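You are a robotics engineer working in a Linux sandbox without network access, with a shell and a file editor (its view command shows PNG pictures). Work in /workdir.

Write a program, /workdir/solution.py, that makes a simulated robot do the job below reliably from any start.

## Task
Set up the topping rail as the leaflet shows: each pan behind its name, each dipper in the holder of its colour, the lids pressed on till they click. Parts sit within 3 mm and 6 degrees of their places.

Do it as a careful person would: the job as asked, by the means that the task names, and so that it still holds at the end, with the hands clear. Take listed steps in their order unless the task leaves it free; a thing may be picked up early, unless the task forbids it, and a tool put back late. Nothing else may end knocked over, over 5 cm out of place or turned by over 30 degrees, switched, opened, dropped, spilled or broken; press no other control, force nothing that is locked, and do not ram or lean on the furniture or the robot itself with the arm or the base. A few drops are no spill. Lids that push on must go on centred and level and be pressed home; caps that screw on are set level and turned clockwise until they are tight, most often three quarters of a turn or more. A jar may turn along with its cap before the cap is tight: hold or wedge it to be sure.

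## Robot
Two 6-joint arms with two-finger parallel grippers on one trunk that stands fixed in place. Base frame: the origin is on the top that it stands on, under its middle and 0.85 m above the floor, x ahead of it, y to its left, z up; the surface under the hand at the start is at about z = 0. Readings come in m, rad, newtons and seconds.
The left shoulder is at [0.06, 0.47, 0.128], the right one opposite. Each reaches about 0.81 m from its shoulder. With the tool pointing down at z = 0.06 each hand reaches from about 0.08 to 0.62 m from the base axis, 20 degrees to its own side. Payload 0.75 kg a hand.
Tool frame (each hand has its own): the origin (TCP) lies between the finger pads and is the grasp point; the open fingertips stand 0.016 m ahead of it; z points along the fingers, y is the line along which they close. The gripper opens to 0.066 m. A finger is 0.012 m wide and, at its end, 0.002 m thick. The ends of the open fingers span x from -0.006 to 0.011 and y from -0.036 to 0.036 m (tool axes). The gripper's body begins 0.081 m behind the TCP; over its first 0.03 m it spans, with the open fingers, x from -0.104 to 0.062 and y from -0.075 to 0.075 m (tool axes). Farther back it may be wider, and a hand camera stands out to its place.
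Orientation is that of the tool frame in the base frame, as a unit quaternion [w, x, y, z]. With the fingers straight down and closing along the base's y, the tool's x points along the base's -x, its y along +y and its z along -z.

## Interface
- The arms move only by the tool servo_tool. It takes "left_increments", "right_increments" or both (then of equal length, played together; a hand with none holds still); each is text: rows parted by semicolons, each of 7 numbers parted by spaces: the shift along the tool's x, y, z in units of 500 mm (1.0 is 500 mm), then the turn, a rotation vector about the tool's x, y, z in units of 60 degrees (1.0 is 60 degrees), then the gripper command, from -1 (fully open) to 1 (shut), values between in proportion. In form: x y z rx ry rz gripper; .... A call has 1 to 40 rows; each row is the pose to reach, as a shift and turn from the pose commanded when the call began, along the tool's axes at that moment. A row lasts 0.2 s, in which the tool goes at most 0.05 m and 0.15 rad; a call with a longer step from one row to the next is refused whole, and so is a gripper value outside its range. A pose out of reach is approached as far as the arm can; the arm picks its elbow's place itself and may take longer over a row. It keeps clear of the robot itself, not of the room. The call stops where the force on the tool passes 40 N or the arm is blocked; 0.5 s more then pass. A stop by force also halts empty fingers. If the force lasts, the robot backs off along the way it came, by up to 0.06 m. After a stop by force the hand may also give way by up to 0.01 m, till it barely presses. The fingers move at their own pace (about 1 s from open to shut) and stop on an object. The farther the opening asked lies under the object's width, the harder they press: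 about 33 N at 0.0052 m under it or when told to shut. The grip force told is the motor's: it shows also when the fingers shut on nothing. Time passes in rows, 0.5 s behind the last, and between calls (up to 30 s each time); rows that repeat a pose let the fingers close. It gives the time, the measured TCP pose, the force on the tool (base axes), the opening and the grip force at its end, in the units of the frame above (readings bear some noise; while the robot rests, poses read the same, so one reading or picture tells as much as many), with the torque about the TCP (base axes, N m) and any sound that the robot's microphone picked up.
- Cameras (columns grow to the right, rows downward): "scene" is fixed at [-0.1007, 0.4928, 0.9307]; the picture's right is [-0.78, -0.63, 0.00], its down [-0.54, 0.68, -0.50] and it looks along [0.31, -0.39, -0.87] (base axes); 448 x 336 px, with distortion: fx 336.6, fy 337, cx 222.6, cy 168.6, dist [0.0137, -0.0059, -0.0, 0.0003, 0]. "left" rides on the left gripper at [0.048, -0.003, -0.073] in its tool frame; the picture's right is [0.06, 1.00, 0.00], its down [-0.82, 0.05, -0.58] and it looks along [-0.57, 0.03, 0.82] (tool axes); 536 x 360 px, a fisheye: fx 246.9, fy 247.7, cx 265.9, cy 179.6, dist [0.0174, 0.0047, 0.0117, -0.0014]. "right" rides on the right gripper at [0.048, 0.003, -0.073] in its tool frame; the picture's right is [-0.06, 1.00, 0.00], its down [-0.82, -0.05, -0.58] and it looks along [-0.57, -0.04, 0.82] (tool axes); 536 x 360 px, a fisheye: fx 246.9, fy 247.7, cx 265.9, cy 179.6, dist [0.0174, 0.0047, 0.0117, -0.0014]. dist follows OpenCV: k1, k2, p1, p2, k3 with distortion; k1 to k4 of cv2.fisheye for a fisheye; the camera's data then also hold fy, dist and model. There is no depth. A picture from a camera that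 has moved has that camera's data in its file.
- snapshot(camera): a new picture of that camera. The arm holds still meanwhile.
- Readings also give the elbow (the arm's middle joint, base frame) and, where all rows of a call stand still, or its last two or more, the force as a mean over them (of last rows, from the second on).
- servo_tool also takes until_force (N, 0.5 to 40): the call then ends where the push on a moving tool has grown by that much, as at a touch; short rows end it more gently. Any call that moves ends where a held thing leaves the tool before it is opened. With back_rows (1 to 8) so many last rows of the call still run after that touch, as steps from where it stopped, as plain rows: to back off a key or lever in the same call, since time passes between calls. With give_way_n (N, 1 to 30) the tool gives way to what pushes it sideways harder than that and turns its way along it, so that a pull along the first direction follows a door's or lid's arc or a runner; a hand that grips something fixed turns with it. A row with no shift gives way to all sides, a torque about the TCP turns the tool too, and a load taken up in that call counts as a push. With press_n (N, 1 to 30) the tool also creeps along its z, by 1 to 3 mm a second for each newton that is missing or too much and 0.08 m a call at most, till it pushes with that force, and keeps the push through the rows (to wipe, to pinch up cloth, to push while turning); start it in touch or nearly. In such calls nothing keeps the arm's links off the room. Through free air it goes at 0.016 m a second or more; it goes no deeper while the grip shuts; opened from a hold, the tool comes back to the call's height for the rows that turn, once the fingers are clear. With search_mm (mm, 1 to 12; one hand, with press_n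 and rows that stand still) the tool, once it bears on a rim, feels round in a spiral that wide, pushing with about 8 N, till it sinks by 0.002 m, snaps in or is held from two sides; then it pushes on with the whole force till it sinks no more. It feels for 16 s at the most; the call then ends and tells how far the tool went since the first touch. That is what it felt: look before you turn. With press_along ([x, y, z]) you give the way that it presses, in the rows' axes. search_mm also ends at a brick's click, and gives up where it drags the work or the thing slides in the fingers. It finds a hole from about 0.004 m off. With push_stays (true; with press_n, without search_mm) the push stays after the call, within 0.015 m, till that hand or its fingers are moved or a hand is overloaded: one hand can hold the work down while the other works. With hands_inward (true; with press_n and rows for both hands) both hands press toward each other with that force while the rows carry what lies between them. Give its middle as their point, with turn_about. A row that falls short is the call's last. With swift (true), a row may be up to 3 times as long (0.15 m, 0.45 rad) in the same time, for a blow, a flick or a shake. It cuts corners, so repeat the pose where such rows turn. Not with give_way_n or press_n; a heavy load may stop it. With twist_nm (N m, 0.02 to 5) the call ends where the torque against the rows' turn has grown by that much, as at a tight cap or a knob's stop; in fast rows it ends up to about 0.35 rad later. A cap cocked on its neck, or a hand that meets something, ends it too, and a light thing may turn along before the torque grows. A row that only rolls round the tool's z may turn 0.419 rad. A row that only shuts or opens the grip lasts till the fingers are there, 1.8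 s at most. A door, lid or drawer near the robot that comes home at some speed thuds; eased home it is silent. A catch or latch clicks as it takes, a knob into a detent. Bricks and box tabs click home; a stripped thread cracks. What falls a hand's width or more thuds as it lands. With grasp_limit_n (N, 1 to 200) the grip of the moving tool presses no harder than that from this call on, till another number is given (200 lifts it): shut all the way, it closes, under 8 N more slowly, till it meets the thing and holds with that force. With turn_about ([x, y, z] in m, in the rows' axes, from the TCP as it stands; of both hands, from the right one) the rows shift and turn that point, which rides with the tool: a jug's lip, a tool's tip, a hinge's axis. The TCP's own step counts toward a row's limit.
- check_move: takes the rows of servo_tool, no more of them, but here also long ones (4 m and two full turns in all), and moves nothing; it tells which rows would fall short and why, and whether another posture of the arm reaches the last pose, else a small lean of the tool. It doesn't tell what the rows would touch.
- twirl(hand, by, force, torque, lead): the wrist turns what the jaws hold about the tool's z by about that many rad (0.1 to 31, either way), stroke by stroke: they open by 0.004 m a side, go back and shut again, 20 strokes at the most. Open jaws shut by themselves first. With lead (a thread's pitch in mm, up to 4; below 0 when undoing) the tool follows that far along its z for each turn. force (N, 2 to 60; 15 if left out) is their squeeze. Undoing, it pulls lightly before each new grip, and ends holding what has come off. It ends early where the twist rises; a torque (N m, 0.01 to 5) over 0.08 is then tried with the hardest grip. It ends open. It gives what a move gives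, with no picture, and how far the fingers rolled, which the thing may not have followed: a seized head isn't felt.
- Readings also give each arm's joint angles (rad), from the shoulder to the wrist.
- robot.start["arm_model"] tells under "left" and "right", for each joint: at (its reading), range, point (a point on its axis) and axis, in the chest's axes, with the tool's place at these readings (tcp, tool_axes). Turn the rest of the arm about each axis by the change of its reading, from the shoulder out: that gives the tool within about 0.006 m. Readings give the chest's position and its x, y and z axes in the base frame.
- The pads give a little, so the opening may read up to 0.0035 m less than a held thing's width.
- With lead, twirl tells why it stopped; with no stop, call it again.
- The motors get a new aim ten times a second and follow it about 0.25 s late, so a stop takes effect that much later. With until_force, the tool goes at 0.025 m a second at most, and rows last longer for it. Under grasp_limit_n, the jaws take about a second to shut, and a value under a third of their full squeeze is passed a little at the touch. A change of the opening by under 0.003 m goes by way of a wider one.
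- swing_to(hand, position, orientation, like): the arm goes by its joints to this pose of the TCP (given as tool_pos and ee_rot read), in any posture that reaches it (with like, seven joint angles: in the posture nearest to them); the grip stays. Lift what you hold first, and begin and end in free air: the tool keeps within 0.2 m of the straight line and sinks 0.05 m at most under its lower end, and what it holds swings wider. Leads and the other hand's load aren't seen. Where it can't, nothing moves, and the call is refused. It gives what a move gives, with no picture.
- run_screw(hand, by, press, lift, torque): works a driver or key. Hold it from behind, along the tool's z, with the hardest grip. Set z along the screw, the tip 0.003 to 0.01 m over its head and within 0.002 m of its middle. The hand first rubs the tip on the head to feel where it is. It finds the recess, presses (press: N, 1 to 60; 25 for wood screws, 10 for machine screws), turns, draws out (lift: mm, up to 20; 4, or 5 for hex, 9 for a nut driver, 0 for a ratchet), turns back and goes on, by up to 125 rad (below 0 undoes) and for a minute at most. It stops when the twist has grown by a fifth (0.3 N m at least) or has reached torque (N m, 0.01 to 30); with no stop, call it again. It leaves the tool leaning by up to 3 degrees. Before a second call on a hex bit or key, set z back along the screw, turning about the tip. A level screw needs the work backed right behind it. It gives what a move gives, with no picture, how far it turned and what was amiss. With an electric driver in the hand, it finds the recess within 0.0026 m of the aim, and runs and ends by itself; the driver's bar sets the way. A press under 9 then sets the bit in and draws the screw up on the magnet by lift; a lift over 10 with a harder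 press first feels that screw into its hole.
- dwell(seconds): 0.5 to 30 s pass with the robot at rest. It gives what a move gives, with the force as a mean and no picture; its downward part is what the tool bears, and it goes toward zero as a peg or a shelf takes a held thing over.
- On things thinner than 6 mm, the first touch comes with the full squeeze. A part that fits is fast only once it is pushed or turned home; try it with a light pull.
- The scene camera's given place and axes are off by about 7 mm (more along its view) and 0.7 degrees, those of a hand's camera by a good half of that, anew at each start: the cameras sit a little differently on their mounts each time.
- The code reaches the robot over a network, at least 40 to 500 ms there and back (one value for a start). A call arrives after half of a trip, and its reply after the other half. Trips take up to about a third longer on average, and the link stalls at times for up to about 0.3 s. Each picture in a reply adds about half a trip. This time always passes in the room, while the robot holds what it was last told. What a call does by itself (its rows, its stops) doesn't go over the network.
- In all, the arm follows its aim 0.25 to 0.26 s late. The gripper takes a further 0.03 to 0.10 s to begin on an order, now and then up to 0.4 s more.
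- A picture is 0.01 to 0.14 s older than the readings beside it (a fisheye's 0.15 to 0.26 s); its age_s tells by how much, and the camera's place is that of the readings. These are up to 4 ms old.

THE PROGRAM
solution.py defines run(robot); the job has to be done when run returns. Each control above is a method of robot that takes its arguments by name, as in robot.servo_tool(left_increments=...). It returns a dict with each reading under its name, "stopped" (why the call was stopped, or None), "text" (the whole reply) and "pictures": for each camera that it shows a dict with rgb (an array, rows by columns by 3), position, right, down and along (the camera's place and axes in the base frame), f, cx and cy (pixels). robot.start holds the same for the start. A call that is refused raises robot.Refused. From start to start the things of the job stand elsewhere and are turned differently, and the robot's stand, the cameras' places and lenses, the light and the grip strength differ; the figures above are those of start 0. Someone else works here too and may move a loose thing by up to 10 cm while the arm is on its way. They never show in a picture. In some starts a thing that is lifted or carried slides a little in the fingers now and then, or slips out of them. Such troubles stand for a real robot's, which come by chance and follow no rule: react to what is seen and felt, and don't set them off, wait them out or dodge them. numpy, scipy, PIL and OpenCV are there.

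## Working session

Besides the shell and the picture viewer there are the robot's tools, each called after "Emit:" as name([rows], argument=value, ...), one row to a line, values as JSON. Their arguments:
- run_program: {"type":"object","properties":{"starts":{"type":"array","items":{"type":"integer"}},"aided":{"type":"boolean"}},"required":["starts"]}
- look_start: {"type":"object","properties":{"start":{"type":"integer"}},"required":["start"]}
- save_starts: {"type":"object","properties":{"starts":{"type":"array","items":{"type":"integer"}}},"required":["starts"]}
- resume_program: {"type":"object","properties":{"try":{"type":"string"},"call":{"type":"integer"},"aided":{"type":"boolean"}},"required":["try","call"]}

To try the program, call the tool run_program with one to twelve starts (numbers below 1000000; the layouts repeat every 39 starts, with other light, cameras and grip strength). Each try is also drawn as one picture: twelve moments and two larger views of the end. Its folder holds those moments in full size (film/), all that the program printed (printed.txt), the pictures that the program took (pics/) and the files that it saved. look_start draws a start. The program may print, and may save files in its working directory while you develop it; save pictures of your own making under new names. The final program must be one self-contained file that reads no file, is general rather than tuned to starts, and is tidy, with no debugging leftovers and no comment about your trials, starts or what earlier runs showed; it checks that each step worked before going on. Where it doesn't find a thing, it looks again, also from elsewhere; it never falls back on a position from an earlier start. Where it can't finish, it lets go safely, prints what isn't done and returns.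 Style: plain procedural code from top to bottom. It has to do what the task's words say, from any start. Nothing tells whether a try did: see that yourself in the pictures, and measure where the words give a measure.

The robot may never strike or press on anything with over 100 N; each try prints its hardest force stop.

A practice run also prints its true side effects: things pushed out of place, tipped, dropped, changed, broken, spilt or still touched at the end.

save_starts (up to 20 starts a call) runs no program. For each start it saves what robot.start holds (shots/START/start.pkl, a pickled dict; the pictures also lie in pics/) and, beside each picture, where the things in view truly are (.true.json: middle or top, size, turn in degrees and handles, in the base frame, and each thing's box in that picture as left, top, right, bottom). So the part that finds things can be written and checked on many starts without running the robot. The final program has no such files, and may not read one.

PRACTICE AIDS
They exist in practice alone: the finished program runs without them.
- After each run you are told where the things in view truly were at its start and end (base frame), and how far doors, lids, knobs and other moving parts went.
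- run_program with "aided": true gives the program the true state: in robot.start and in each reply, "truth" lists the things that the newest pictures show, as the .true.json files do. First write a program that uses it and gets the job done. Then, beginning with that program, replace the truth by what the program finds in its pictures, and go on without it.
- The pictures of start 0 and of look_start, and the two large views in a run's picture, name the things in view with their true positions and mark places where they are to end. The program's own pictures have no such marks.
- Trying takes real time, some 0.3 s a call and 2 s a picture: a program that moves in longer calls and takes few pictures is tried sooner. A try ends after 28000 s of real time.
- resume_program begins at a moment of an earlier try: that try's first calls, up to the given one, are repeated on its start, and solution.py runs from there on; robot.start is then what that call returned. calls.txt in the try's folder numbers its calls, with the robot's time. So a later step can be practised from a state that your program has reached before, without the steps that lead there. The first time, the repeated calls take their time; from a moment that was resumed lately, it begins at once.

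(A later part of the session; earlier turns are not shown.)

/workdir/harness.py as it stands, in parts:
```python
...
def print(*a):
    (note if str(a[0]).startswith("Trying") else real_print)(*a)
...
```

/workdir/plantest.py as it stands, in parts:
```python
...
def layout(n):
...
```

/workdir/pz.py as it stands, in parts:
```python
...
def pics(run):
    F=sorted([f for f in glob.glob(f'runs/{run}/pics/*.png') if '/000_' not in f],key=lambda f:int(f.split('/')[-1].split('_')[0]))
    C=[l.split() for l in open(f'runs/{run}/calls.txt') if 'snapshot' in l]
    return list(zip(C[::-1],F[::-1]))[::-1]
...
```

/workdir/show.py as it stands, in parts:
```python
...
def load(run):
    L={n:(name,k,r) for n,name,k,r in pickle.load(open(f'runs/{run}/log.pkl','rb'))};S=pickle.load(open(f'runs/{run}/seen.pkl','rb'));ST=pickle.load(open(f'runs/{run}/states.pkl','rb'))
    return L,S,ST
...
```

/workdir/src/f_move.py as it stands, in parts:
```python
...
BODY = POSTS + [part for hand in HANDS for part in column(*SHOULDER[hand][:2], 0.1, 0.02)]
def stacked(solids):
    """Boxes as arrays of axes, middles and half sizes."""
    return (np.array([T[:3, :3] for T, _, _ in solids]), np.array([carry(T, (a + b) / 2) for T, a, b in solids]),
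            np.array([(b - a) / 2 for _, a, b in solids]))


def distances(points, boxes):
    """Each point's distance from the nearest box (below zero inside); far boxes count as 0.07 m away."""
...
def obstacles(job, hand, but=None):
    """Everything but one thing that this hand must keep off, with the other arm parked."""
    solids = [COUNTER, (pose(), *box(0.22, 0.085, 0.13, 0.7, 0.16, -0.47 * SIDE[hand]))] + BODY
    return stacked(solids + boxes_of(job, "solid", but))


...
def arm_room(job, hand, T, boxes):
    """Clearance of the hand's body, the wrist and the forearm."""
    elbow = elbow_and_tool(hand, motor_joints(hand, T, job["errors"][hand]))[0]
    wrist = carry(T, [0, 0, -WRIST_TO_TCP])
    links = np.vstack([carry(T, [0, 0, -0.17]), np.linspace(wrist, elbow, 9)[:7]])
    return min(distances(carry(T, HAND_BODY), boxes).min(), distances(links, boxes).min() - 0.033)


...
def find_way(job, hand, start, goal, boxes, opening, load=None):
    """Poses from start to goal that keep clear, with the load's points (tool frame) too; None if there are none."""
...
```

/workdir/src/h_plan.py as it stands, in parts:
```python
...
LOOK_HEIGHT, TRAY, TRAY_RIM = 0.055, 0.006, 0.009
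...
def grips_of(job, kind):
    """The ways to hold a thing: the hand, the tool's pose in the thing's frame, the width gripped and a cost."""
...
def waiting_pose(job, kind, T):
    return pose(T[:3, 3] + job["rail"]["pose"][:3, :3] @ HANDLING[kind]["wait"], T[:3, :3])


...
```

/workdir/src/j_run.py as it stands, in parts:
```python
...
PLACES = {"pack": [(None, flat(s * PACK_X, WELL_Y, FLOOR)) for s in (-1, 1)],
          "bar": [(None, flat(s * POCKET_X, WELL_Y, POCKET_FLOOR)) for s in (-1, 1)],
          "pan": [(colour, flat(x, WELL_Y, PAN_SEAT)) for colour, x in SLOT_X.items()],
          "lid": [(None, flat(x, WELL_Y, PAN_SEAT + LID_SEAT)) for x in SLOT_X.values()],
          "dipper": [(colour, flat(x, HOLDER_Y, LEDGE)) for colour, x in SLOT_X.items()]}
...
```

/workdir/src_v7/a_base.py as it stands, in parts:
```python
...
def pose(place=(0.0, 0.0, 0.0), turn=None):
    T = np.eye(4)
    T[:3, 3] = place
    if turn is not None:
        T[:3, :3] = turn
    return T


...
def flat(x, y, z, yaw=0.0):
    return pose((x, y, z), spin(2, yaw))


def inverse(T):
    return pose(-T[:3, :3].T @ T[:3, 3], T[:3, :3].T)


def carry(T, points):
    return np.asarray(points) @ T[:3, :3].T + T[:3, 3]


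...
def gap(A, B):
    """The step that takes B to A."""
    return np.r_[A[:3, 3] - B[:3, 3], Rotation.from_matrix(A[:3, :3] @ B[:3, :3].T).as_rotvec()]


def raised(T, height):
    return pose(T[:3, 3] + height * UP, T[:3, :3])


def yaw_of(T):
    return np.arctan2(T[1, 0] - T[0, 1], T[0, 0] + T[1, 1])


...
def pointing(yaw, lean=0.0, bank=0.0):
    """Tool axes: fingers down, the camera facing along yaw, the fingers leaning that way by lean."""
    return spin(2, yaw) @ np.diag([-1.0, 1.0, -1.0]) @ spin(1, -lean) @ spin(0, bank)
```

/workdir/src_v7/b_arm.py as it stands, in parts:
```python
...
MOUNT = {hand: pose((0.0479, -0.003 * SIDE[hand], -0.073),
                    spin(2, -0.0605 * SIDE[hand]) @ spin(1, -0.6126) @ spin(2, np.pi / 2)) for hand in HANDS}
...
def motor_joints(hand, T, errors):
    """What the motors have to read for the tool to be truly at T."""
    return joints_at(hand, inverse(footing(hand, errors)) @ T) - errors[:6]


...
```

```bash
cd /workdir; cat runs/034_start223/notes.txt | cut -c1-190; ls runs/034_start223
```

```text
[('bar', array([232.3,  -5.5,  71. ])), ('bar', array([316.7, -36.9,  71. ]))]
pull 0.9072451313121317 12.524860579540956 [  67.2 -336.5   32.1] [-0.  -0.3 -0.9] [-26.7  29.8   0. ] True
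locate bar 302 0.88 [-0.7 -0.4 -0.2 -0.1  0.1 -8. ] [  66.1 -344.7    1.6]
  settle 303 [-3.9 -2.7  1.6 -7.3  6.  -2.8] [12.5 -8.6  2.8 10.8 13.5  9.2]
  settle 304 [-0.2  0.1 -0.2 -0.3  4.1 -3.7] [-4.   1.2 -0.   4.  -0.7 -2.8]
locate bar 305 0.87 [-0.4 -0.1 -0.2  0.4  0.  -7.6] [  66.4 -344.5    1.6]
  down [-0.2 -0.8 -0.6 -0.4  0.2 -4.2]
locate bar 307 0.87 [ 0.1 -0.1 -0.1  0.2 -0.   0.9] [  66.4 -344.5    1.5]
FORGET bar None [  66.4 -344.5    1.5]
  pulled 0 [-0.6 -0.4 -0.1 -2.4  1.7 -5.3] [-0.3, 1.4, 10.0]
  pulled 0 [-0.6 -0.3 -0.4 -2.4  1.7 -5.3] [-0.6, 0.8, 10.2]
  pulled 0 [-0.6 -0.3 -0.6 -2.4  1.7 -5.3] [-1.1, 4.3, 10.2]
  pulled 0.2 [-2.7  0.6 -0.5  0.6  8.6  3.5] [2.7, -7.0, 7.0]
  pulled 0.4 [-3.7  1.6 -1.1  6.2 10.7  1.7] [3.3, -11.3, 14.3]
  pulled 0.6 [-1.9  0.8 -0.7  1.7  6.4  2.6] [2.6, -7.3, 4.1]
  pulled 0.8 [-0.6  0.2 -0.1 -2.9  5.   4.3] [1.3, -6.8, 1.0]
  pulled 1 [-1.2  0.7 -0.3 -3.1  4.8  4.4] [-0.1, -6.3, 1.1]
  cand bar None [  50.3 -335.5    1.7] 85 0.81 0.85 0.82 54.0
  cand bar None [ -11.2 -474.4    3.7] 175 0.73 0.65 0.52 5.2
  cand bar None [  59.3 -541.8   -1.6] 123 0.73 0.46 0.15 -7.3
  cand bar None [-13.7 -79.6   2.5] 37 0.63 0.45 0.21 11.2
  cand bar None [ 145.6 -553.3    2.4] 154 0.61 0.49 0.21 41.8
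  cand bar None [  66.7 -357.3    1.2] 97 0.61 0.47 0.49 41.5
  cand bar None [ 175.1 -107.4    1.8] 72 0.60 0.72 0.24 -5.5
  cand bar None [ -13.3 -498.2    2. ] 176 0.59 0.59 0.25 6.0
  cand bar None [  22.  -378.     4.5] 132 0.58 0.44 0.43 28.8
  cand bar None [ 259.6 -270.5    2.9] 94 0.56 0.50 0.14 11.2
found bar None [  50.3 -335.5    1.7] 85 tilt 1.4 1.65
pull 0.12184696791468343 16.3761472659973 [  50.8 -328.4   32.1] [-0.  -0.3 -0.9] [-2.9 39.9  0. ] True
locate bar 331 0.85 [-0.5  0.6  0.3 -0.   0.1  0.4] [  49.8 -334.8    2. ]
  settle 332 [-3.6 -3.6  1.9 -4.3 10.7 -5.7] [  6.3 -14.2   5.5  14.6  12.7   3.7]
  settle 333 [-0.9  0.2 -0.6 -3.1  1.9  1.7] [ 3.   4.9 -0.9  2.4 -0.9 -0.1]
locate bar 334 0.88 [-0.5  0.8  0.1  0.4  0.   5.6] [  49.8 -334.7    1.8]
  down [-0.8  0.2 -0.4 -2.8  0.7  3.1]
locate bar 336 0.87 [ 0.   0.3  0.1  1.2 -0.  -4.4] [  49.8 -334.4    1.9]
FORGET bar None [  49.8 -334.4    1.9]
  pulled 0 [-0.8 -0.4 -0.5 -1.9  0.9 -0.2] [0.1, 1.2, 5.9]
  pulled 0 [-1.1 -0.2 -0.7 -1.9  0.9 -0.3] [-0.6, 1.4, 5.7]
  pulled 0 [-1.2 -0.2 -1.2 -1.9  0.9 -0.3] [-1.0, 0.3, 10.1]
  pulled 0.2 [-1.1  1.8 -0.8 -3.   3.8  9.3] [2.9, -9.8, 6.4]
  pulled 0.4 [-0.7  2.2 -1.7 -3.3  3.5  7.9] [0.7, -10.0, 8.0]
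  pulled 0.6 [-0.8  1.4 -1.9 -3.3  3.5  7.9] [1.1, -10.9, 13.3]
  pulled 0.8 [-1.   2.7 -1.8  4.1  2.5 11. ] [0.9, -9.5, 7.4]
  pulled 1 [-0.9  2.8 -2.5  6.9  2.   8.2] [0.2, -10.6, 6.8]
  cand bar None [  46.5 -304.3    2.9] 86 0.93 0.87 0.84 55.9
  cand bar None [  -8.1 -475.9    4.8] 178 0.71 0.55 0.44 3.3
  cand bar None [  19.1 -378.1    3.4] 136 0.67 0.51 0.50 29.3
  cand bar None [155.5 -98.9   1.5] 70 0.59 0.65 0.45 -5.0
  cand bar None [  -1.8 -434.1    1.9] 168 0.58 0.40 0.36 1.2
  cand bar None [ 121.6 -396.9   -0.5] 45 0.55 0.51 0.48 31.2
  cand bar None [  -1.2 -418.7    4.3] 155 0.55 0.45 0.41 10.0
  cand bar None [ 253.4 -138.7    5.2] 60 0.55 0.72 0.62 -7.5
  cand bar None [  19.3 -302.3    2.7] 86 0.54 0.64 0.64 70.0
  cand bar None [ 248.3 -270.9    4.1] 93 0.54 0.56 0.00 11.7
found bar None [  46.5 -304.3    2.9] 86 tilt 1.6 1.80
plan bar [0.8]
MOVE bar right call 356 [  46.5 -304.3    2.9] to [45.  27.3 71. ] tool [ 0.  20.8 20. ] [-0.  -0.4 -0.9] bank -10
locate bar 359 0.85 [ 0.3  0.3 -0.4  2.1  0.1 -4.3] [  46.7 -304.     2.5]
  settle 360 [-5.4 -2.8  0.9 -7.4 14.6 -4.2] [12.1 -4.5 -3.5 23.6  7.4 -1.5]
  settle 361 [-1.9 -0.7  0.8 -4.1 10.6 -1. ] [-0.6 -4.1 -2.6 11.8  2.9 -9.1]
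  settle 362 [-0.1 -0.7 -0.6  0.   2.1 -3.4] [-0.5 -0.7  2.6  2.6 -2.6  1.8]
locate bar 363 0.79 [-0.2  0.1 -0.9 -1.4  1.4 -6.4] [  46.3 -304.2    1.9]
  down [ 0.1 -0.9 -0.5 -3.4  0.2 -4.3]
locate bar 365 0.77 [ 0.2  0.3 -0.1 -4.4  0.3 -0.7] [  46.5 -303.9    1.8]
shut 0.0132 22.0
hold bar 368 0.79 [ -0.9  -0.   -0.7   1.6 -11.7  -2.7]
  went 371 [-1.3 -1.8 -2.1 -6.8  4.8 -3.5]
hold bar 372 0.71 [-0.1 -0.1  0.2 -0.5 -1.3  0.4]
SLID bar 372 0.79 [ -3.3  -0.2   4.   -1.  -99.8  -2.7] 1
rail 372 0.81 [ 0.4 -0.   0.   0.1  0.  -0.1]
line up 0 [ -1.2  -2.7 -16.1  87.6 -27.3  -4.9]
  settle 373 [-1.5 -1.8 -3.6 -7.   5.  -3.5] [ 1.5  0.5  9.3 -3.3 -2.1  6.8]
  settle 374 [ 0.7 -1.3  0.1 -4.4  4.5 -3.5] [-3.1  0.1 -2.4 -0.7  8.4  2.6]
  settle 375 [-0.1 -0.3  0.7  2.5  2.8  3.2] [ -2.8  -1.6   0.3  10.1   2.2 -11.5]
hold bar 376 0.77 [-0.   0.   0.   0.1  0.  -0.2]
rail 376 0.83 [-0.4  0.1  0.1  0.1 -0.5 -1. ]
line up 1 [-0.4 -0.1  0.5  1.5  1.   0.2]
  down [-0.4 -0.8 -3.   0.4  1.2 -0.5] [-2.1, -3.7, 12.6]
hold bar 378 0.77 [-0.  -0.1 -0.4  0.5  1.2 -0.6]
  high 3.4037439800760905
rail 381 0.87 [ 0.2  0.4  0.1  0.1 -0.7  0.7]
rail 383 0.85 [0.1 0.3 0.1 0.6 0.2 1.9]
rail 386 0.84 [-0.   0.1  0.3  0.6  0.7  1.4]
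rail 389 0.88 [ 0.1  0.1 -0.  -0.5  0.3  0.6]
RESULT bar 389 4 0.90 [ 0.4 -1.1  0.3  0.4  0.8  7.5] 0.92 [  0.6  -0.5   2.1  37.9  60.3 -10.4]
RESULT bar 389 4 0.82 [ 0.5  1.   0.  -0.  -0.1 -2.6] 0.85 [  0.7   1.7   0.  -20.4 -13.   -2. ]
done True
calls.txt
film
film.png
log.pkl
notes.txt
pics
printed.txt
solution.py
```

```bash
cd /workdir; export OMP_NUM_THREADS=1 OPENBLAS_NUM_THREADS=1; rm -rf src_v8; cp -r src src_v8; ls shots | tr '\n' ' '; (python plantest.py "range(0,20)" > p0.txt 2>&1 &) ; (python plantest.py "range(20,39)" > p1.txt 2>&1 &) ; cat pz.py | head -40; cat runs/028_start214/printed.txt; grep -n -i "stop" runs/028_start214/calls.txt | head
```

```text
0 1 10 11 12 13 14 15 16 17 18 19 2 20 21 22 23 24 25 26 27 28 29 3 30 31 32 33 34 35 36 37 38 4 5 6 7 8 9 from lib import *
import json
def pics(run):
    F=sorted([f for f in glob.glob(f'runs/{run}/pics/*.png') if '/000_' not in f],key=lambda f:int(f.split('/')[-1].split('_')[0]))
    C=[l.split() for l in open(f'runs/{run}/calls.txt') if 'snapshot' in l]
    return list(zip(C[::-1],F[::-1]))[::-1]
if __name__=='__main__':
    run=sys.argv[1];P=pics(run)
    if sys.argv[2]=='list':
        o=[]
        for c,f in P:
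            if not int(sys.argv[3])<=int(c[0])<=int(sys.argv[4]): continue
            d=json.load(open(f[:-3]+'json'));h='left' if 'left' in f else 'right'
            T=pose(d['position'],np.c_[d['right'],d['down'],d['along']])@inverse(MOUNT[h])
            o.append('%s%s(%d,%d,%d)'%(c[0],h[0],*(T[:3,3]*1e3)))
        print(' '.join(o))
    else:
        ims=[]
        for c,f in P:
            if c[0] in sys.argv[2:]:
                im=np.uint8((cv2.imread(f)/255.)**.7*255);cv2.putText(im,c[0],(3,14),0,.5,(0,255,255),1);ims.append(im)
        cv2.imwrite('v/a.png',mont(ims,min(3,len(ims))))
Trying again, as the left arm was stopped: stopped in row 10 (left hand): the force on the tool passed its limit at 40 N (the readings are from after the stop); the commanded pose is now the measured one.
The rail is set up.
```

```bash
cd /workdir; head -5 runs/028_start214/calls.txt; wc -l runs/028_start214/calls.txt; python pz.py 028_start214 list 0 900 | fold -w 200; ls runs/028_start214 runs/028_start214/film
```

```text
1 4.3 s servo_tool
2 9.2 s servo_tool
3 12.6 s servo_tool
4 12.9 s snapshot
5 17.2 s servo_tool
685 runs/028_start214/calls.txt
4l(309,46,253) 6l(281,-14,226) 8l(258,28,204) 10l(251,-1,213) 12l(242,-30,261) 16l(298,-22,202) 18l(327,59,211) 20l(341,42,211) 22l(238,6,201) 24l(270,5,223) 29r(274,13,201) 31r(226,7,257) 33r(234,-15
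,235) 35r(289,-24,233) 37r(311,-31,233) 41r(354,-35,238) 43r(219,-32,228) 45r(277,-81,233) 47r(351,-93,240) 49r(354,-42,218) 52r(301,-113,267) 54r(429,-150,230) 56r(427,-564,242) 58r(298,-529,242) 60r
(297,-313,245) 62r(109,-266,244) 64r(123,-95,246) 66r(323,-107,219) 69l(297,90,272) 71l(417,127,228) 73l(392,290,257) 75l(283,391,257) 77l(172,229,242) 79l(78,217,243) 81l(144,47,249) 83l(319,54,218) 
87r(528,-260,308) 89r(486,-318,250) 92r(498,-240,307) 94r(498,-264,282) 98l(83,163,180) 101l(116,109,171) 103l(69,136,187) 108r(125,92,181) 112r(120,92,179) 117l(92,167,189) 120l(115,124,183) 122l(64,
119,197) 127l(317,223,85) 130l(316,223,59) 132l(316,222,31) 135l(317,221,87) 137l(220,-18,168) 141l(223,-19,69) 145l(222,-17,140) 147l(280,1,174) 149l(250,11,171) 152l(252,-16,174) 160r(83,117,84) 163
r(83,118,55) 165r(82,118,28) 168r(83,120,84) 172r(355,-13,174) 178r(356,-15,73) 182r(355,-14,145) 185r(359,-33,166) 188r(361,-20,168) 190r(394,-33,175) 194r(229,-275,82) 197r(229,-276,56) 199r(228,-27
6,28) 202r(230,-276,83) 204r(367,-27,133) 209r(367,-29,113) 213r(366,-30,143) 216r(384,-43,194) 219r(352,-49,223) 222r(352,-43,217) 226r(612,-219,74) 229r(610,-220,48) 231r(610,-218,21) 234r(611,-219,
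76) 237r(277,-16,128) 243r(278,-18,112) 247r(277,-16,110) 249r(278,-17,99) 252r(278,-13,137) 258r(278,-14,112) 260r(278,-13,113) 262r(278,-13,99) 265r(278,-13,148) 267r(256,-29,179) 270r(286,-55,214) 
272r(286,-29,186) 273r(287,-28,186) 276r(304,-33,185) 278r(273,-28,237) 280r(255,-2,186) 286r(278,-13,156) 289r(278,-14,127) 291r(278,-14,100) 294r(277,-13,155) 296r(278,-15,132) 302r(278,-16,111) 306
r(278,-16,144) 308r(275,-72,190) 311r(272,-39,234) 314r(302,-62,233) 321l(434,391,114) 324l(435,392,90) 326l(436,392,62) 329l(436,392,118) 333l(223,-17,171) 337l(224,-15,108) 341l(223,-13,147) 345l(26
2,6,185) 347l(207,-17,177) 349l(252,30,203) 354l(278,399,116) 357l(280,400,90) 359l(280,400,62) 362l(280,400,120) 366l(316,-19,171) 372l(316,-17,109) 374l(316,-19,100) 377l(316,-15,148) 381l(325,14,19
0) 384l(257,3,191) 386l(316,-7,173) 391r(212,-36,191) 393r(268,-29,181) 395r(185,1,179) 397r(247,-37,182) 404l(430,258,119) 407l(431,260,90) 409l(432,259,63) 412l(431,261,119) 416l(410,-18,176) 421l(4
10,-19,111) 423l(409,-20,102) 426l(408,-18,153) 430l(345,-26,193) 433l(350,-7,192) 436l(383,-11,201) 443r(399,-263,92) 446r(399,-264,62) 448r(399,-264,35) 451r(399,-263,87) 455r(232,-16,164) 459r(231,
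-16,123) 465r(231,-16,163) 467r(235,-16,209) 469r(199,-28,212) 472r(211,-8,245) 477r(382,-385,92) 480r(382,-386,63) 482r(383,-386,34) 485r(383,-386,89) 488r(320,-21,164) 492r(321,-22,128) 494r(322,-21
,128) 500r(321,-21,168) 502r(313,-12,218) 505r(329,-63,234) 508r(325,-61,248) 513r(229,-360,92) 516r(229,-361,62) 518r(230,-361,34) 521r(230,-361,89) 524r(411,-25,164) 528r(412,-26,125) 534r(411,-26,1
63) 536r(397,-67,241) 539r(384,-9,204) 542r(365,-13,217) 547r(230,-174,172) 549r(229,-174,145) 551r(229,-174,118) 554r(229,-173,173) 556r(234,66,167) 561r(235,52,152) 563r(236,64,167) 565r(236,52,152)
 569r(235,53,186) 571r(203,78,185) 574r(205,50,168) 576r(243,46,186) 581r(351,-199,172) 583r(350,-199,146) 585r(350,-199,119) 588r(351,-200,173) 591r(327,63,172) 596r(325,51,153) 600r(325,50,193) 602r
(324,10,167) 605r(333,34,177) 608r(305,42,169) 613r(289,-187,171) 615r(288,-186,145) 617r(288,-186,118) 620r(287,-186,173) 623r(139,22,180) 634l(129,5,168) 637l(127,9,140) 639l(126,9,112) 642l(127,10,
166) 646l(126,9,175) 655l(132,12,179) 658l(134,11,147) 660l(133,10,118) 663l(135,12,174) 666l(406,58,179) 671l(406,47,152) 675l(403,47,192) 677l(386,42,193) 680l(414,121,192) 683l(355,53,192)
runs/028_start214:
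calls.txt
film
film.png
pics
printed.txt
solution.py

runs/028_start214/film:
00_0s.png
01_54s.png
02_102s.png
03_159s.png
04_266s.png
05_375s.png
06_590s.png
07_814s.png
08_1067s.png
09_1246s.png
10_1456s.png
11_1686s.png
```

```bash
cd /workdir; sed -n 618,668p runs/028_start214/calls.txt | tr '\n' ';'; python pz.py 028_start214 623 634 642 646 655 663
```

```text
618 1537.9 s servo_tool;619 1541.3 s servo_tool;620 1541.6 s snapshot;621 1546.7 s servo_tool;622 1548.4 s servo_tool;623 1548.7 s snapshot;624 1551.8 s servo_tool;625 1554.0 s servo_tool;626 1556.2 s servo_tool;627 1559.7 s servo_tool;628 1564.6 s servo_tool;629 1567.3 s servo_tool;630 1567.7 s check_move;631 1572.6 s servo_tool;632 1574.8 s servo_tool;633 1576.2 s servo_tool;634 1576.5 s snapshot;635 1579.4 s servo_tool;636 1582.2 s servo_tool;637 1582.5 s snapshot;638 1585.3 s servo_tool;639 1585.6 s snapshot;640 1587.5 s servo_tool;641 1590.8 s servo_tool;642 1591.2 s snapshot;643 1594.3 s servo_tool;644 1595.5 s servo_tool;645 1598.3 s servo_tool;646 1598.6 s snapshot;647 1601.7 s servo_tool;648 1604.5 s servo_tool;649 1606.7 s servo_tool;650 1608.1 s servo_tool;651 1611.5 s servo_tool;652 1612.0 s check_move;653 1616.1 s servo_tool;654 1617.3 s servo_tool;655 1617.6 s snapshot;656 1620.5 s servo_tool;657 1623.3 s servo_tool;658 1623.6 s snapshot;659 1626.4 s servo_tool;660 1626.7 s snapshot;661 1628.6 s servo_tool;662 1632.0 s servo_tool;663 1632.3 s snapshot;664 1637.6 s servo_tool;665 1642.0 s servo_tool;666 1642.3 s snapshot;667 1645.6 s servo_tool;668 1648.4 s servo_tool;
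```

View /workdir/v/a.png

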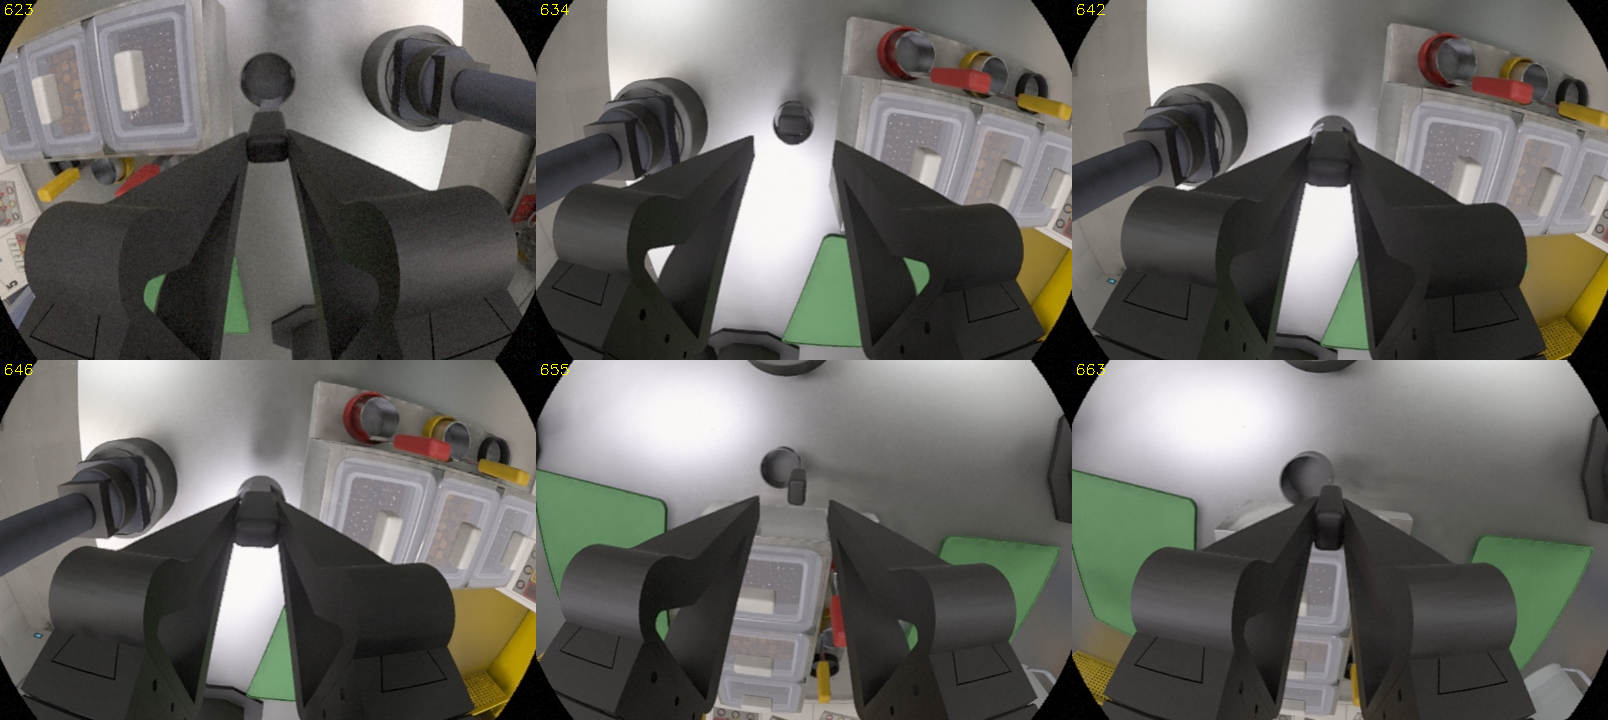

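```bash
cd /workdir; export OMP_NUM_THREADS=1 OPENBLAS_NUM_THREADS=1; cat > y17.py <<'EOF'
from plantest import *
import plantest, pz
lib.note=lambda *a:print(*a) if a[0]=='way' else None
job=layout(19)
P=dict((c[0],f) for c,f in pz.pics('028_start214'))
def tool(n):
    f=P[str(n)];d=json.load(open(f[:-3]+'json'));h='left' if 'left' in f else 'right'
    return pose(d['position'],np.c_[d['right'],d['down'],d['along']])@inverse(MOUNT[h])
R=job['rail']['pose'];print(R[:3,3],np.degrees(yaw_of(R)))
for kind in PLACES:
    for t,(c,T) in zip([t for t in job['things'] if t['kind']==kind],PLACES[kind]):
        t['pose']=R@T
        if kind=='dipper': t['colour']=c
d=[t for t in job['things'] if t['kind']=='dipper' and t['colour']=='black'][0]
A=tool(642);print(A, tool(666))
# dipper yaw from the second grip
G=list(grips_of(job,'dipper'))
seat=d['pose']
T2=inverse(seat)@tool(671)
g2=min([g for g in G if g['hand']=='left'],key=lambda g:np.linalg.norm(gap(g['tool'],T2)[3:]))
home=tool(660)@inverse(g2['tool']);home=flat(*home[:2,3],0,yaw_of(home));print('home',home[:3,3],np.degrees(yaw_of(home)),g2['name'])
g=min([g for g in G if g['hand']=='left'],key=lambda g:np.linalg.norm(gap(home@g['tool'],tool(639))[3:]));print(g['name'])
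for dx in (0.,0.004):
  start=raised(pose((dx,0,0))@home@g['tool'],LOOK_HEIGHT);goal=waiting_pose(job,'dipper',seat@g['tool'])
  boxes=obstacles(job,'left',d);load=carry(inverse(g['tool']),d['shape']['hull'])
  way=find_way(job,'left',start,goal,boxes,0.015,load)
  B=stacked(BODY)
  for i,T in enumerate([start]+way):
    print(i,T[:3,3]*1e3,round(np.degrees(yaw_of(T@pose(turn=pointing(0).T)))),'arm %.0f body %.0f load %.0f'%(arm_room(job,'left',T,boxes)*1e3,arm_room(job,'left',T,B)*1e3,distances(carry(T,load),boxes).min()*1e3),motor_joints('left',T,job['errors']['left']))
EOF
python y17.py; cat p0.txt p1.txt | cut -c1-170
```

```text
[0.32 0.01 0.  ] 178.0
[[-0.01  1.   -0.06  0.13]
 [ 0.99  0.02  0.12  0.01]
 [ 0.13 -0.06 -0.99  0.17]
 [ 0.    0.    0.    1.  ]] [[ 0.99 -0.01  0.15  0.41]
 [ 0.01 -0.99 -0.11  0.06]
 [ 0.15  0.11 -0.98  0.18]
 [ 0.    0.    0.    1.  ]]
home [ 0.13 -0.01  0.  ] 3.1880880512328247 ('dipper', 'left', (0, 0.0174, 0.104), 0.0, np.float64(-0.17453292519943295))
('dipper', 'left', (0, 0.0174, 0.104), -1.5707963267948966, np.float64(-0.17453292519943295))
0 [125.73   0.19 163.55] -87 arm 21 body 21 load 35 [ 1.44  0.56  0.98 -0.01  1.78 -0.08]
1 [124.54   8.7  189.8 ] -87 arm 20 body 20 load 37 [ 1.44  0.52  0.95 -0.01  1.84 -0.08]
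2 [123.35  17.22 216.05] -87 arm 19 body 19 load 44 [ 1.44  0.5   0.9  -0.01  1.91 -0.08]
3 [122.16  25.73 242.3 ] -87 arm 18 body 18 load 63 [ 1.44  0.48  0.84 -0.01  1.99 -0.08]
4 [120.97  34.24 268.55] -87 arm 17 body 17 load 70 [ 1.44  0.48  0.76 -0.02  2.08 -0.08]
5 [131.16  35.79 268.55] -80 arm 27 body 27 load 70 [1.41 0.48 0.76 0.   2.08 0.02]
6 [141.3   37.58 268.55] -73 arm 35 body 35 load 70 [1.38 0.48 0.76 0.02 2.08 0.11]
7 [151.41  39.6  268.55] -66 arm 37 body 37 load 58 [1.35 0.48 0.76 0.04 2.07 0.21]
8 [161.46  41.86 268.55] -59 arm 37 body 37 load 47 [1.32 0.47 0.77 0.06 2.07 0.31]
9 [171.46  44.35 268.55] -52 arm 37 body 37 load 36 [1.29 0.47 0.78 0.07 2.06 0.41]
10 [181.39  47.08 268.55] -45 arm 37 body 37 load 28 [1.26 0.46 0.79 0.09 2.05 0.51]
11 [191.26  50.04 268.55] -38 arm 37 body 37 load 24 [1.23 0.45 0.81 0.1  2.03 0.6 ]
12 [201.06  53.23 268.55] -31 arm 37 body 37 load 23 [1.2  0.44 0.83 0.12 2.01 0.7 ]
13 [210.78  56.64 268.55] -24 arm 37 body 37 load 23 [1.17 0.43 0.84 0.13 2.   0.8 ]
14 [220.42  60.29 268.55] -17 arm 37 body 37 load 23 [1.14 0.41 0.87 0.14 1.98 0.89]
15 [229.97  64.16 268.55] -10 arm 37 body 37 load 23 [1.11 0.4  0.89 0.15 1.96 0.99]
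16 [239.43  68.25 268.55] -3 arm 37 body 37 load 23 [1.08 0.39 0.91 0.16 1.93 1.08]
17 [248.79  72.56 268.55] 4 arm 37 body 37 load 23 [1.06 0.37 0.93 0.17 1.91 1.18]
18 [258.04  77.09 268.55] 11 arm 37 body 37 load 26 [1.03 0.36 0.95 0.17 1.89 1.27]
19 [267.19  81.83 268.55] 18 arm 37 body 37 load 27 [1.   0.34 0.98 0.18 1.86 1.37]
20 [276.22  86.79 268.55] 25 arm 37 body 37 load 30 [0.98 0.33 1.   0.18 1.84 1.46]
21 [285.13  91.96 268.55] 32 arm 37 body 37 load 31 [0.95 0.31 1.02 0.18 1.81 1.56]
22 [293.92  97.33 268.55] 39 arm 37 body 37 load 31 [0.93 0.3  1.04 0.18 1.79 1.65]
23 [302.59 102.91 268.55] 46 arm 37 body 37 load 32 [0.91 0.28 1.07 0.18 1.76 1.75]
24 [311.12 108.7  268.55] 53 arm 37 body 37 load 37 [0.89 0.27 1.09 0.17 1.74 1.85]
25 [319.51 114.67 268.55] 60 arm 37 body 37 load 44 [0.87 0.26 1.11 0.17 1.72 1.94]
26 [327.76 120.85 268.55] 67 arm 37 body 37 load 52 [0.85 0.24 1.12 0.16 1.7  2.04]
27 [335.86 127.21 268.55] 74 arm 37 body 37 load 61 [0.83 0.23 1.14 0.15 1.68 2.14]
28 [343.81 133.77 268.55] 81 arm 37 body 37 load 70 [0.81 0.22 1.16 0.14 1.66 2.24]
29 [351.61 140.51 268.55] 88 arm 37 body 37 load 70 [0.79 0.21 1.17 0.13 1.64 2.34]
30 [364.48 125.96 247.35] 88 arm 37 body 37 load 59 [0.79 0.27 1.15 0.13 1.59 2.34]
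31 [377.35 111.42 226.15] 88 arm 37 body 37 load 50 [0.79 0.34 1.13 0.13 1.56 2.34]
32 [390.22  96.87 204.95] 88 arm 37 body 37 load 46 [0.8  0.41 1.08 0.13 1.53 2.33]
33 [403.1   82.33 183.75] 88 arm 37 body 37 load 34 [0.8  0.49 1.03 0.13 1.5  2.33]
34 [415.97  67.78 162.55] 88 arm 37 body 37 load 14 [0.8  0.57 0.96 0.13 1.49 2.33]
0 [129.73   0.19 163.55] -87 arm 25 body 25 load 31 [ 1.43  0.56  0.98 -0.02  1.78 -0.09]
1 [128.45   8.84 189.8 ] -87 arm 23 body 23 load 33 [ 1.43  0.53  0.95 -0.02  1.84 -0.09]
2 [127.17  17.48 216.05] -87 arm 22 body 22 load 41 [ 1.43  0.5   0.9  -0.02  1.91 -0.09]
3 [125.88  26.12 242.3 ] -87 arm 22 body 22 load 60 [ 1.43  0.48  0.84 -0.02  1.99 -0.09]
4 [124.6   34.77 268.55] -87 arm 21 body 21 load 70 [ 1.43  0.48  0.76 -0.02  2.08 -0.09]
5 [134.63  36.38 268.55] -80 arm 30 body 30 load 70 [1.4  0.48 0.76 0.   2.08 0.01]
6 [144.62  38.21 268.55] -73 arm 37 body 37 load 66 [1.37 0.48 0.76 0.02 2.08 0.11]
7 [154.56  40.28 268.55] -66 arm 37 body 37 load 56 [1.34 0.48 0.76 0.04 2.07 0.21]
8 [164.46  42.58 268.55] -59 arm 37 body 37 load 45 [1.31 0.47 0.77 0.06 2.07 0.3 ]
9 [174.3   45.1  268.55] -52 arm 37 body 37 load 35 [1.28 0.47 0.78 0.07 2.06 0.4 ]
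10 [184.07  47.86 268.55] -45 arm 37 body 37 load 27 [1.25 0.46 0.79 0.09 2.05 0.5 ]
11 [193.78  50.83 268.55] -38 arm 37 body 37 load 23 [1.22 0.45 0.81 0.1  2.03 0.6 ]
12 [203.42  54.03 268.55] -31 arm 37 body 37 load 23 [1.19 0.44 0.82 0.12 2.02 0.7 ]
13 [212.99  57.45 268.55] -24 arm 37 body 37 load 23 [1.16 0.43 0.84 0.13 2.   0.79]
14 [222.47  61.09 268.55] -17 arm 37 body 37 load 23 [1.13 0.41 0.86 0.14 1.98 0.89]
15 [231.86  64.95 268.55] -10 arm 37 body 37 load 23 [1.11 0.4  0.89 0.15 1.96 0.98]
16 [241.17  69.03 268.55] -3 arm 37 body 37 load 23 [1.08 0.39 0.91 0.16 1.93 1.08]
17 [250.38  73.32 268.55] 4 arm 37 body 37 load 23 [1.05 0.37 0.93 0.17 1.91 1.17]
18 [259.48  77.82 268.55] 11 arm 37 body 37 load 26 [1.03 0.36 0.95 0.17 1.89 1.27]
19 [268.48  82.53 268.55] 18 arm 37 body 37 load 27 [1.   0.34 0.98 0.18 1.86 1.36]
20 [277.37  87.44 268.55] 25 arm 37 body 37 load 30 [0.98 0.33 1.   0.18 1.84 1.46]
21 [286.14  92.56 268.55] 32 arm 37 body 37 load 31 [0.95 0.31 1.02 0.18 1.81 1.55]
22 [294.79  97.88 268.55] 39 arm 37 body 37 load 31 [0.93 0.3  1.04 0.18 1.79 1.65]
23 [303.32 103.4  268.55] 46 arm 37 body 37 load 32 [0.91 0.28 1.07 0.18 1.77 1.75]
24 [311.72 109.11 268.55] 53 arm 37 body 37 load 38 [0.89 0.27 1.09 0.17 1.74 1.84]
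25 [319.98 115.02 268.55] 60 arm 37 body 37 load 44 [0.86 0.26 1.11 0.17 1.72 1.94]
26 [328.11 121.12 268.55] 67 arm 37 body 37 load 52 [0.84 0.24 1.12 0.16 1.7  2.04]
27 [336.09 127.4  268.55] 74 arm 37 body 37 load 61 [0.83 0.23 1.14 0.15 1.68 2.14]
28 [343.92 133.86 268.55] 81 arm 37 body 37 load 70 [0.81 0.22 1.16 0.14 1.66 2.24]
29 [351.61 140.51 268.55] 88 arm 37 body 37 load 70 [0.79 0.21 1.17 0.13 1.64 2.34]
30 [364.48 125.96 247.35] 88 arm 37 body 37 load 59 [0.79 0.27 1.15 0.13 1.59 2.34]
31 [377.35 111.42 226.15] 88 arm 37 body 37 load 50 [0.79 0.34 1.13 0.13 1.56 2.34]
32 [390.22  96.87 204.95] 88 arm 37 body 37 load 46 [0.8  0.41 1.08 0.13 1.53 2.33]
33 [403.1   82.33 183.75] 88 arm 37 body 37 load 34 [0.8  0.49 1.03 0.13 1.5  2.33]
34 [415.97  67.78 162.55] 88 arm 37 body 37 load 14 [0.8  0.57 0.96 0.13 1.49 2.33]
0 pack: r16 l16b-13 | bar: l36 r36 | pan: l0 l10 l0>(13,0) r0 | lid: r0 r24 r36 | dipper: r0 r10 r30 28s 0 []
20 pack: l16 r24b-7 | bar: l0 r12 | pan: l0 l10 l0>(13,0) r0 | lid: r0 r24 r0>(13,0) l0 | dipper: r0 r10 r30 29s 0 []
```

```bash
cd /workdir; cat > solution.py <<'EOF'
def run(robot):
    print(robot.start["text"])
    robot.snapshot(camera="left")
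    robot.snapshot(camera="scene")
EOF
```

```text
(no output)
```

Emit:
resume_program(try="028_start214", call=643)

```text
start 214: the program ran to its end; ended at 1595 s after 2 calls; force stops 1, the hardest at 40 N; side effects: tr dipper0 is still touched; picture: runs/035_start214/film.png
truly, at the start (base frame, m): topping rail middle [0.324, 0.013, 0.043], turned 178.0 degrees; tapioca pan middle [0.44, 0.265, 0.033], turned -89.0 degrees; dipper middle [0.271, -0.183, 0.064], turned -102.0 degrees; mango jelly pan middle [0.286, 0.407, 0.033], turned -93.0 degrees; dipper middle [0.331, -0.196, 0.064], turned -102.0 degrees; red bean pan middle [0.441, 0.395, 0.033], turned -90.0 degrees; dipper middle [0.21, -0.171, 0.064], turned -102.0 degrees; ice pack middle [0.325, 0.271, 0.017], turned -91.0 degrees; support bar middle [0.614, -0.222, 0.007], turned 30.0 degrees; ice pack middle [0.072, 0.159, 0.011], turned -77.0 degrees; support bar middle [0.217, -0.271, 0.013], turned 64.0 degrees; pan lid middle [0.402, -0.266, 0.02], turned -102.0 degrees; pan lid middle [0.377, -0.385, 0.02], turned -102.0 degrees; pan lid middle [0.221, -0.36, 0.02], turned -102.0 degrees; right topping tray middle [0.306, -0.296, 0.005], turned -102.0 degrees; left topping tray middle [0.36, 0.336, 0.005], turned -91.0 degrees
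truly, at the end (base frame, m): topping rail middle [0.324, 0.013, 0.043], turned 178.0 degrees; tapioca pan middle [0.412, -0.018, 0.062], turned 178.0 degrees; dipper middle [0.191, -0.007, 0.208], turned 31.0 degrees; mango jelly pan middle [0.322, -0.016, 0.062], turned 178.0 degrees; dipper middle [0.326, 0.072, 0.08], turned 178.0 degrees; red bean pan middle [0.232, -0.013, 0.062], turned 178.0 degrees; dipper middle [0.236, 0.074, 0.08], turned 179.0 degrees; ice pack middle [0.259, -0.013, 0.017], turned 178.0 degrees; support bar middle [0.278, -0.013, 0.078], turned 178.0 degrees; ice pack middle [0.382, -0.016, 0.017], turned 177.0 degrees; support bar middle [0.368, -0.016, 0.078], turned -2.0 degrees; pan lid middle [0.232, -0.013, 0.096], turned -2.0 degrees; pan lid middle [0.322, -0.016, 0.096], turned 178.0 degrees; pan lid middle [0.412, -0.018, 0.096], turned 178.0 degrees; right topping tray middle [0.306, -0.296, 0.005], turned -102.0 degrees; middle bench drawer middle [0.061, 0.065, -0.126], slid to 0.0 (shut 0.0, open 0.34)
truly, parts that move: middle bench drawer slides from 0 (shut) to 340 (open) mm: 0 at the start, 0 to 0 on the way, 0 at the end; coffee scale power key slides from 0 (shut) to 2 (open) mm: -0 at the start, -0 to -0 on the way, -0 at the end
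time: 1594.3
left_tool_pos: [0.1779, 0.0008, 0.2631]
left_ee_rot: [-0.065, 0.493, 0.868, -0.004]
left_force: [6.0, -23.4, 8.8]
left_moment: [0.23, 0.1, -0.04]
left_grip_width: 0.0148
left_finger_force: 33.6
left_joint angles: [1.285, 0.675, 0.0, 0.426, 0.113, 2.129, 0.307]
left_elbow: [0.126, 0.246, 0.3251]
right_tool_pos: [0.2669, -0.4728, 0.2694]
right_ee_rot: [-0.004, -0.01, 1.0, 0.011]
right_force: [0.4, -1.4, 0.8]
right_moment: [0.03, 0.12, 0.05]
right_grip_width: 0.0298
right_finger_force: 0.0
right_joint angles: [-0.035, -0.485, 0.0, 1.895, 0.021, 1.74, -0.052]
right_elbow: [-0.027, -0.4671, 0.421]
left joints allow a turn about the tool's z of: [3.316, -2.618]
chest position: [0.0, -0.0001, 0.128]
chest axes: [[1.0, 0.0, 0.0], [0.0, 1.0, 0.0], [0.0, 0.0, 1.0]]
stops so far: 1, the hardest at 40 N
stopped in row 10 (left hand): the force on the tool passed its limit at 40 N (the readings are from after the stop); the commanded pose is now the measured one
```

```bash
cd /workdir; cp final_v3.py solution.py; cat p0.txt p1.txt | cut -c1-200; pgrep -f plantest
```

```text
0 pack: r16 l16b-13 | bar: l36 r36 | pan: l0 l10 l0>(13,0) r0 | lid: r0 r24 r36 | dipper: r0 r10 r30 28s 0 []
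1 pack: l8 l32 | bar: r0 r24b-10 | pan: l0 l10 l30 | lid: r0 r12 r24 | dipper: r20 r20 r0>(11,0) l10 29s 0 []
2 pack: l16 l32 | bar: r12 r12>(13,0) l0 | pan: l10 l10 l0>(13,0) r10 | lid: r12 r24 r0>(13,0) l0 | dipper: r0 r20 l45 36s 0 []
3 pack: r8 l8 | bar: r12 r12b-20 | pan: l10 l0>(13,0) r0 l0>(13,0) r0 | lid: r0 r0 r0 | dipper: r0 r0 r10 28s 0 []
4 pack: l16 r8 | bar: l12 r24 | pan: l0 l10 l0>(13,0) r10 | lid: r0 r24 r0>(13,0) l0 | dipper: r0 r10 r30 28s 0 []
5 pack: l16 l24 | bar: l0 r12 | pan: l0 l10 l30 | lid: r0 r24 r0>(13,0) l0 | dipper: r0 r20 r0>(11,0) l0 26s 0 []
6 pack: r16b-7 l8 | bar: r0 l12 | pan: l0 l30 l0>(13,0) r0 | lid: r0 r12 r36 | dipper: r0 r0 r20 22s 0 []
7 pack: l16 l0>(13,0) r16 | bar: r0 r12 | pan: l0 l30 l0>(13,0) r0 | lid: r0 r0 r12 | dipper: r0 r0 r10 29s 0 []
8 pack: r16 r16b7 | bar: r0 r0 | pan: l20 l0>(13,0) r0 l0>(13,0) r0 | lid: r0 r0 r12 | dipper: r0 r0 r0 24s 0 []
9 pack: r16 r8 | bar: r0 r0b-20 | pan: l30 l0>(13,0) r0 l0>(13,0) r0 | lid: r0 r0 r12 | dipper: r0 r0 r0 25s 0 []
10 pack: r24 l8 | bar: r0 r36 | pan: l20 l0>(13,0) r10 l0>(13,0) r0 | lid: r0 r0 r24 | dipper: r0 r0 r10 22s 0 []
11 pack: l24 l8 | bar: r0 r36 | pan: l0 l20 l10>(13,0) r0 | lid: r0 r12 r36 | dipper: r10 r30 r0>(11,0) l0 28s 0 []
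12 pack: l8 l0>(13,0) r16 | bar: r0 r12 | pan: l10 l0>(13,0) r0 l10>(13,0) r0 | lid: r0 r0 r24 | dipper: r0 r0 r10 28s 0 []
13 pack: l8 r8b-7 | bar: r12 r0b-20 | pan: l10 l0>(13,0) r0 l0>(13,0) r0 | lid: r0 r0 r24 | dipper: r0 r0 r10 23s 0 []
14 pack: r8 l32 | bar: r0 r36 | pan: l20 l0>(13,0) r10 l0>(13,0) r0 | lid: r12 r0 r24 | dipper: r0 r0 r20 18s 0 []
15 pack: l8 r8 | bar: l0 r12 | pan: l0 l10 l0>(13,0) r10 | lid: r0 r24 r12>(13,0) l0 | dipper: r0 r10 r30 19s 0 []
16 pack: r8b7 r8b-7 | bar: r0 r12 | pan: l20 l0>(13,0) r0 l0>(13,0) r0 | lid: r0 r0 r12 | dipper: r0 r0 r0 25s 0 []
17 pack: l16 r8 | bar: r12 r36 | pan: l0 l10 l0>(13,0) r0 | lid: r12 r24 r36 | dipper: r0 r10 r30 19s 0 []
18 pack: l16 r8 | bar: l0 r12 | pan: l0 l10 l10>(13,0) r0 | lid: r0 r24 r12>(13,0) l0 | dipper: r0 r10 r30 19s 0 []
19 pack: l8 r24b7 | bar: r12 r0b-15 | pan: l10 l10 l30 | lid: r0 r12 r24 | dipper: r20 r20 r0>(13,0) l10 31s 0 ['0.45']
20 pack: l16 r24b-7 | bar: l0 r12 | pan: l0 l10 l0>(13,0) r0 | lid: r0 r24 r0>(13,0) l0 | dipper: r0 r10 r30 29s 0 []
21 pack: r8 l8 | bar: r12 l12 | pan: l0 l0 l30 | lid: r0 r24 r36 | dipper: r0 r10 r30 23s 0 []
22 pack: r16 l8 | bar: r12 r0 | pan: l10 l0>(13,0) r0 l0>(13,0) r0 | lid: r0 r0 r24 | dipper: r0 r0 r10 25s 0 []
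23 pack: l16 r16b-7 | bar: r12 l36b15 | pan: l0 l0 l30 | lid: r0 r24 r36 | dipper: r0 r10 r30 29s 0 []
24 pack: r24 l8 | bar: r0 r12 | pan: l10 l0>(13,0) r0 l0>(13,0) r0 | lid: r0 r0 r24 | dipper: r0 r0 r10 27s 0 []
25 pack: r8 l8 | bar: r0 r12 | pan: l10 l0>(13,0) r10 l0>(13,0) r0 | lid: r0 r12 r24 | dipper: r0 r0 r10 25s 0 []
26 pack: r8 l8 | bar: r12 r0b-20 | pan: l10 l0>(13,0) r0 l0>(13,0) r0 | lid: r0 r0 r24 | dipper: r0 r0 r10 26s 0 []
27 pack: l8 r8b-7 | bar: r12 r36 | pan: l0 l30 l0>(13,0) r0 | lid: r0 r24 r36 | dipper: r0 r10 r20 33s 0 []
28 pack: l16b7 r24 | bar: r24b-20 r36b-10>(11,-15) r0 | pan: l0 l10 l30 | lid: r0 r0 r12 | dipper: r0 r0 r0 33s 0 ['0.30']
29 pack: l16 r8 | bar: r12 l24b15 | pan: l0 l10 l10>(13,0) r10 | lid: r12 r24 r12>(13,0) l0 | dipper: r0 r20 r0>(11,0) l0 24s 0 []
30 pack: r24b-7 l8 | bar: l12 r12 | pan: l0 l10 l10>(13,0) r10 | lid: r12 r24 r0>(13,0) l0 | dipper: r0 r20 l45 22s 0 []
31 pack: r8 l8 | bar: r0 l12 | pan: l10 l30 l0>(13,0) r0 | lid: r0 r12 r36 | dipper: r0 r0 r20 21s 0 []
32 pack: l16 r16 | bar: r0 r36 | pan: l0 l20 l0>(13,0) r0 | lid: r0 r12 r24 | dipper: r0 r0 r20 23s 0 []
33 pack: r8b-7 r8 | bar: r0 r12b-15 | pan: l20 l0>(13,0) r0 l0>(13,0) r0 | lid: r0 r0 r0 | dipper: r0 r0 r0 24s 0 []
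34 pack: l16 r16b7 | bar: r12 l36b-10 | pan: l0 l10 l0>(13,0) r10 | lid: r0 r24 r0>(13,0) l0 | dipper: r0 r10 r30 19s 0 []
35 pack: l16 r16 | bar: r36 r12 | pan: l0 l10 l0>(13,0) r0 | lid: r0 r24 r36 | dipper: r0 r10 r30 17s 0 []
36 pack: l16 r16 | bar: r12 r12>(13,0) l0 | pan: l0 l10 l30 | lid: r0 r24 r36 | dipper: r0 r10 r30 28s 0 []
37 pack: r8 l16 | bar: r0 r12b15 | pan: l0 l0>(11,-6) r0 l0>(11,-6) r0 | lid: r0 r0 r12 | dipper: r0 r0 r0 23s 0 []
38 pack: l16 r8b-7 | bar: l0 r12b20 | pan: l0 l20 l0>(13,0) r0 | lid: r0 r12 r36 | dipper: r0 r10 r20 20s 0 []
```

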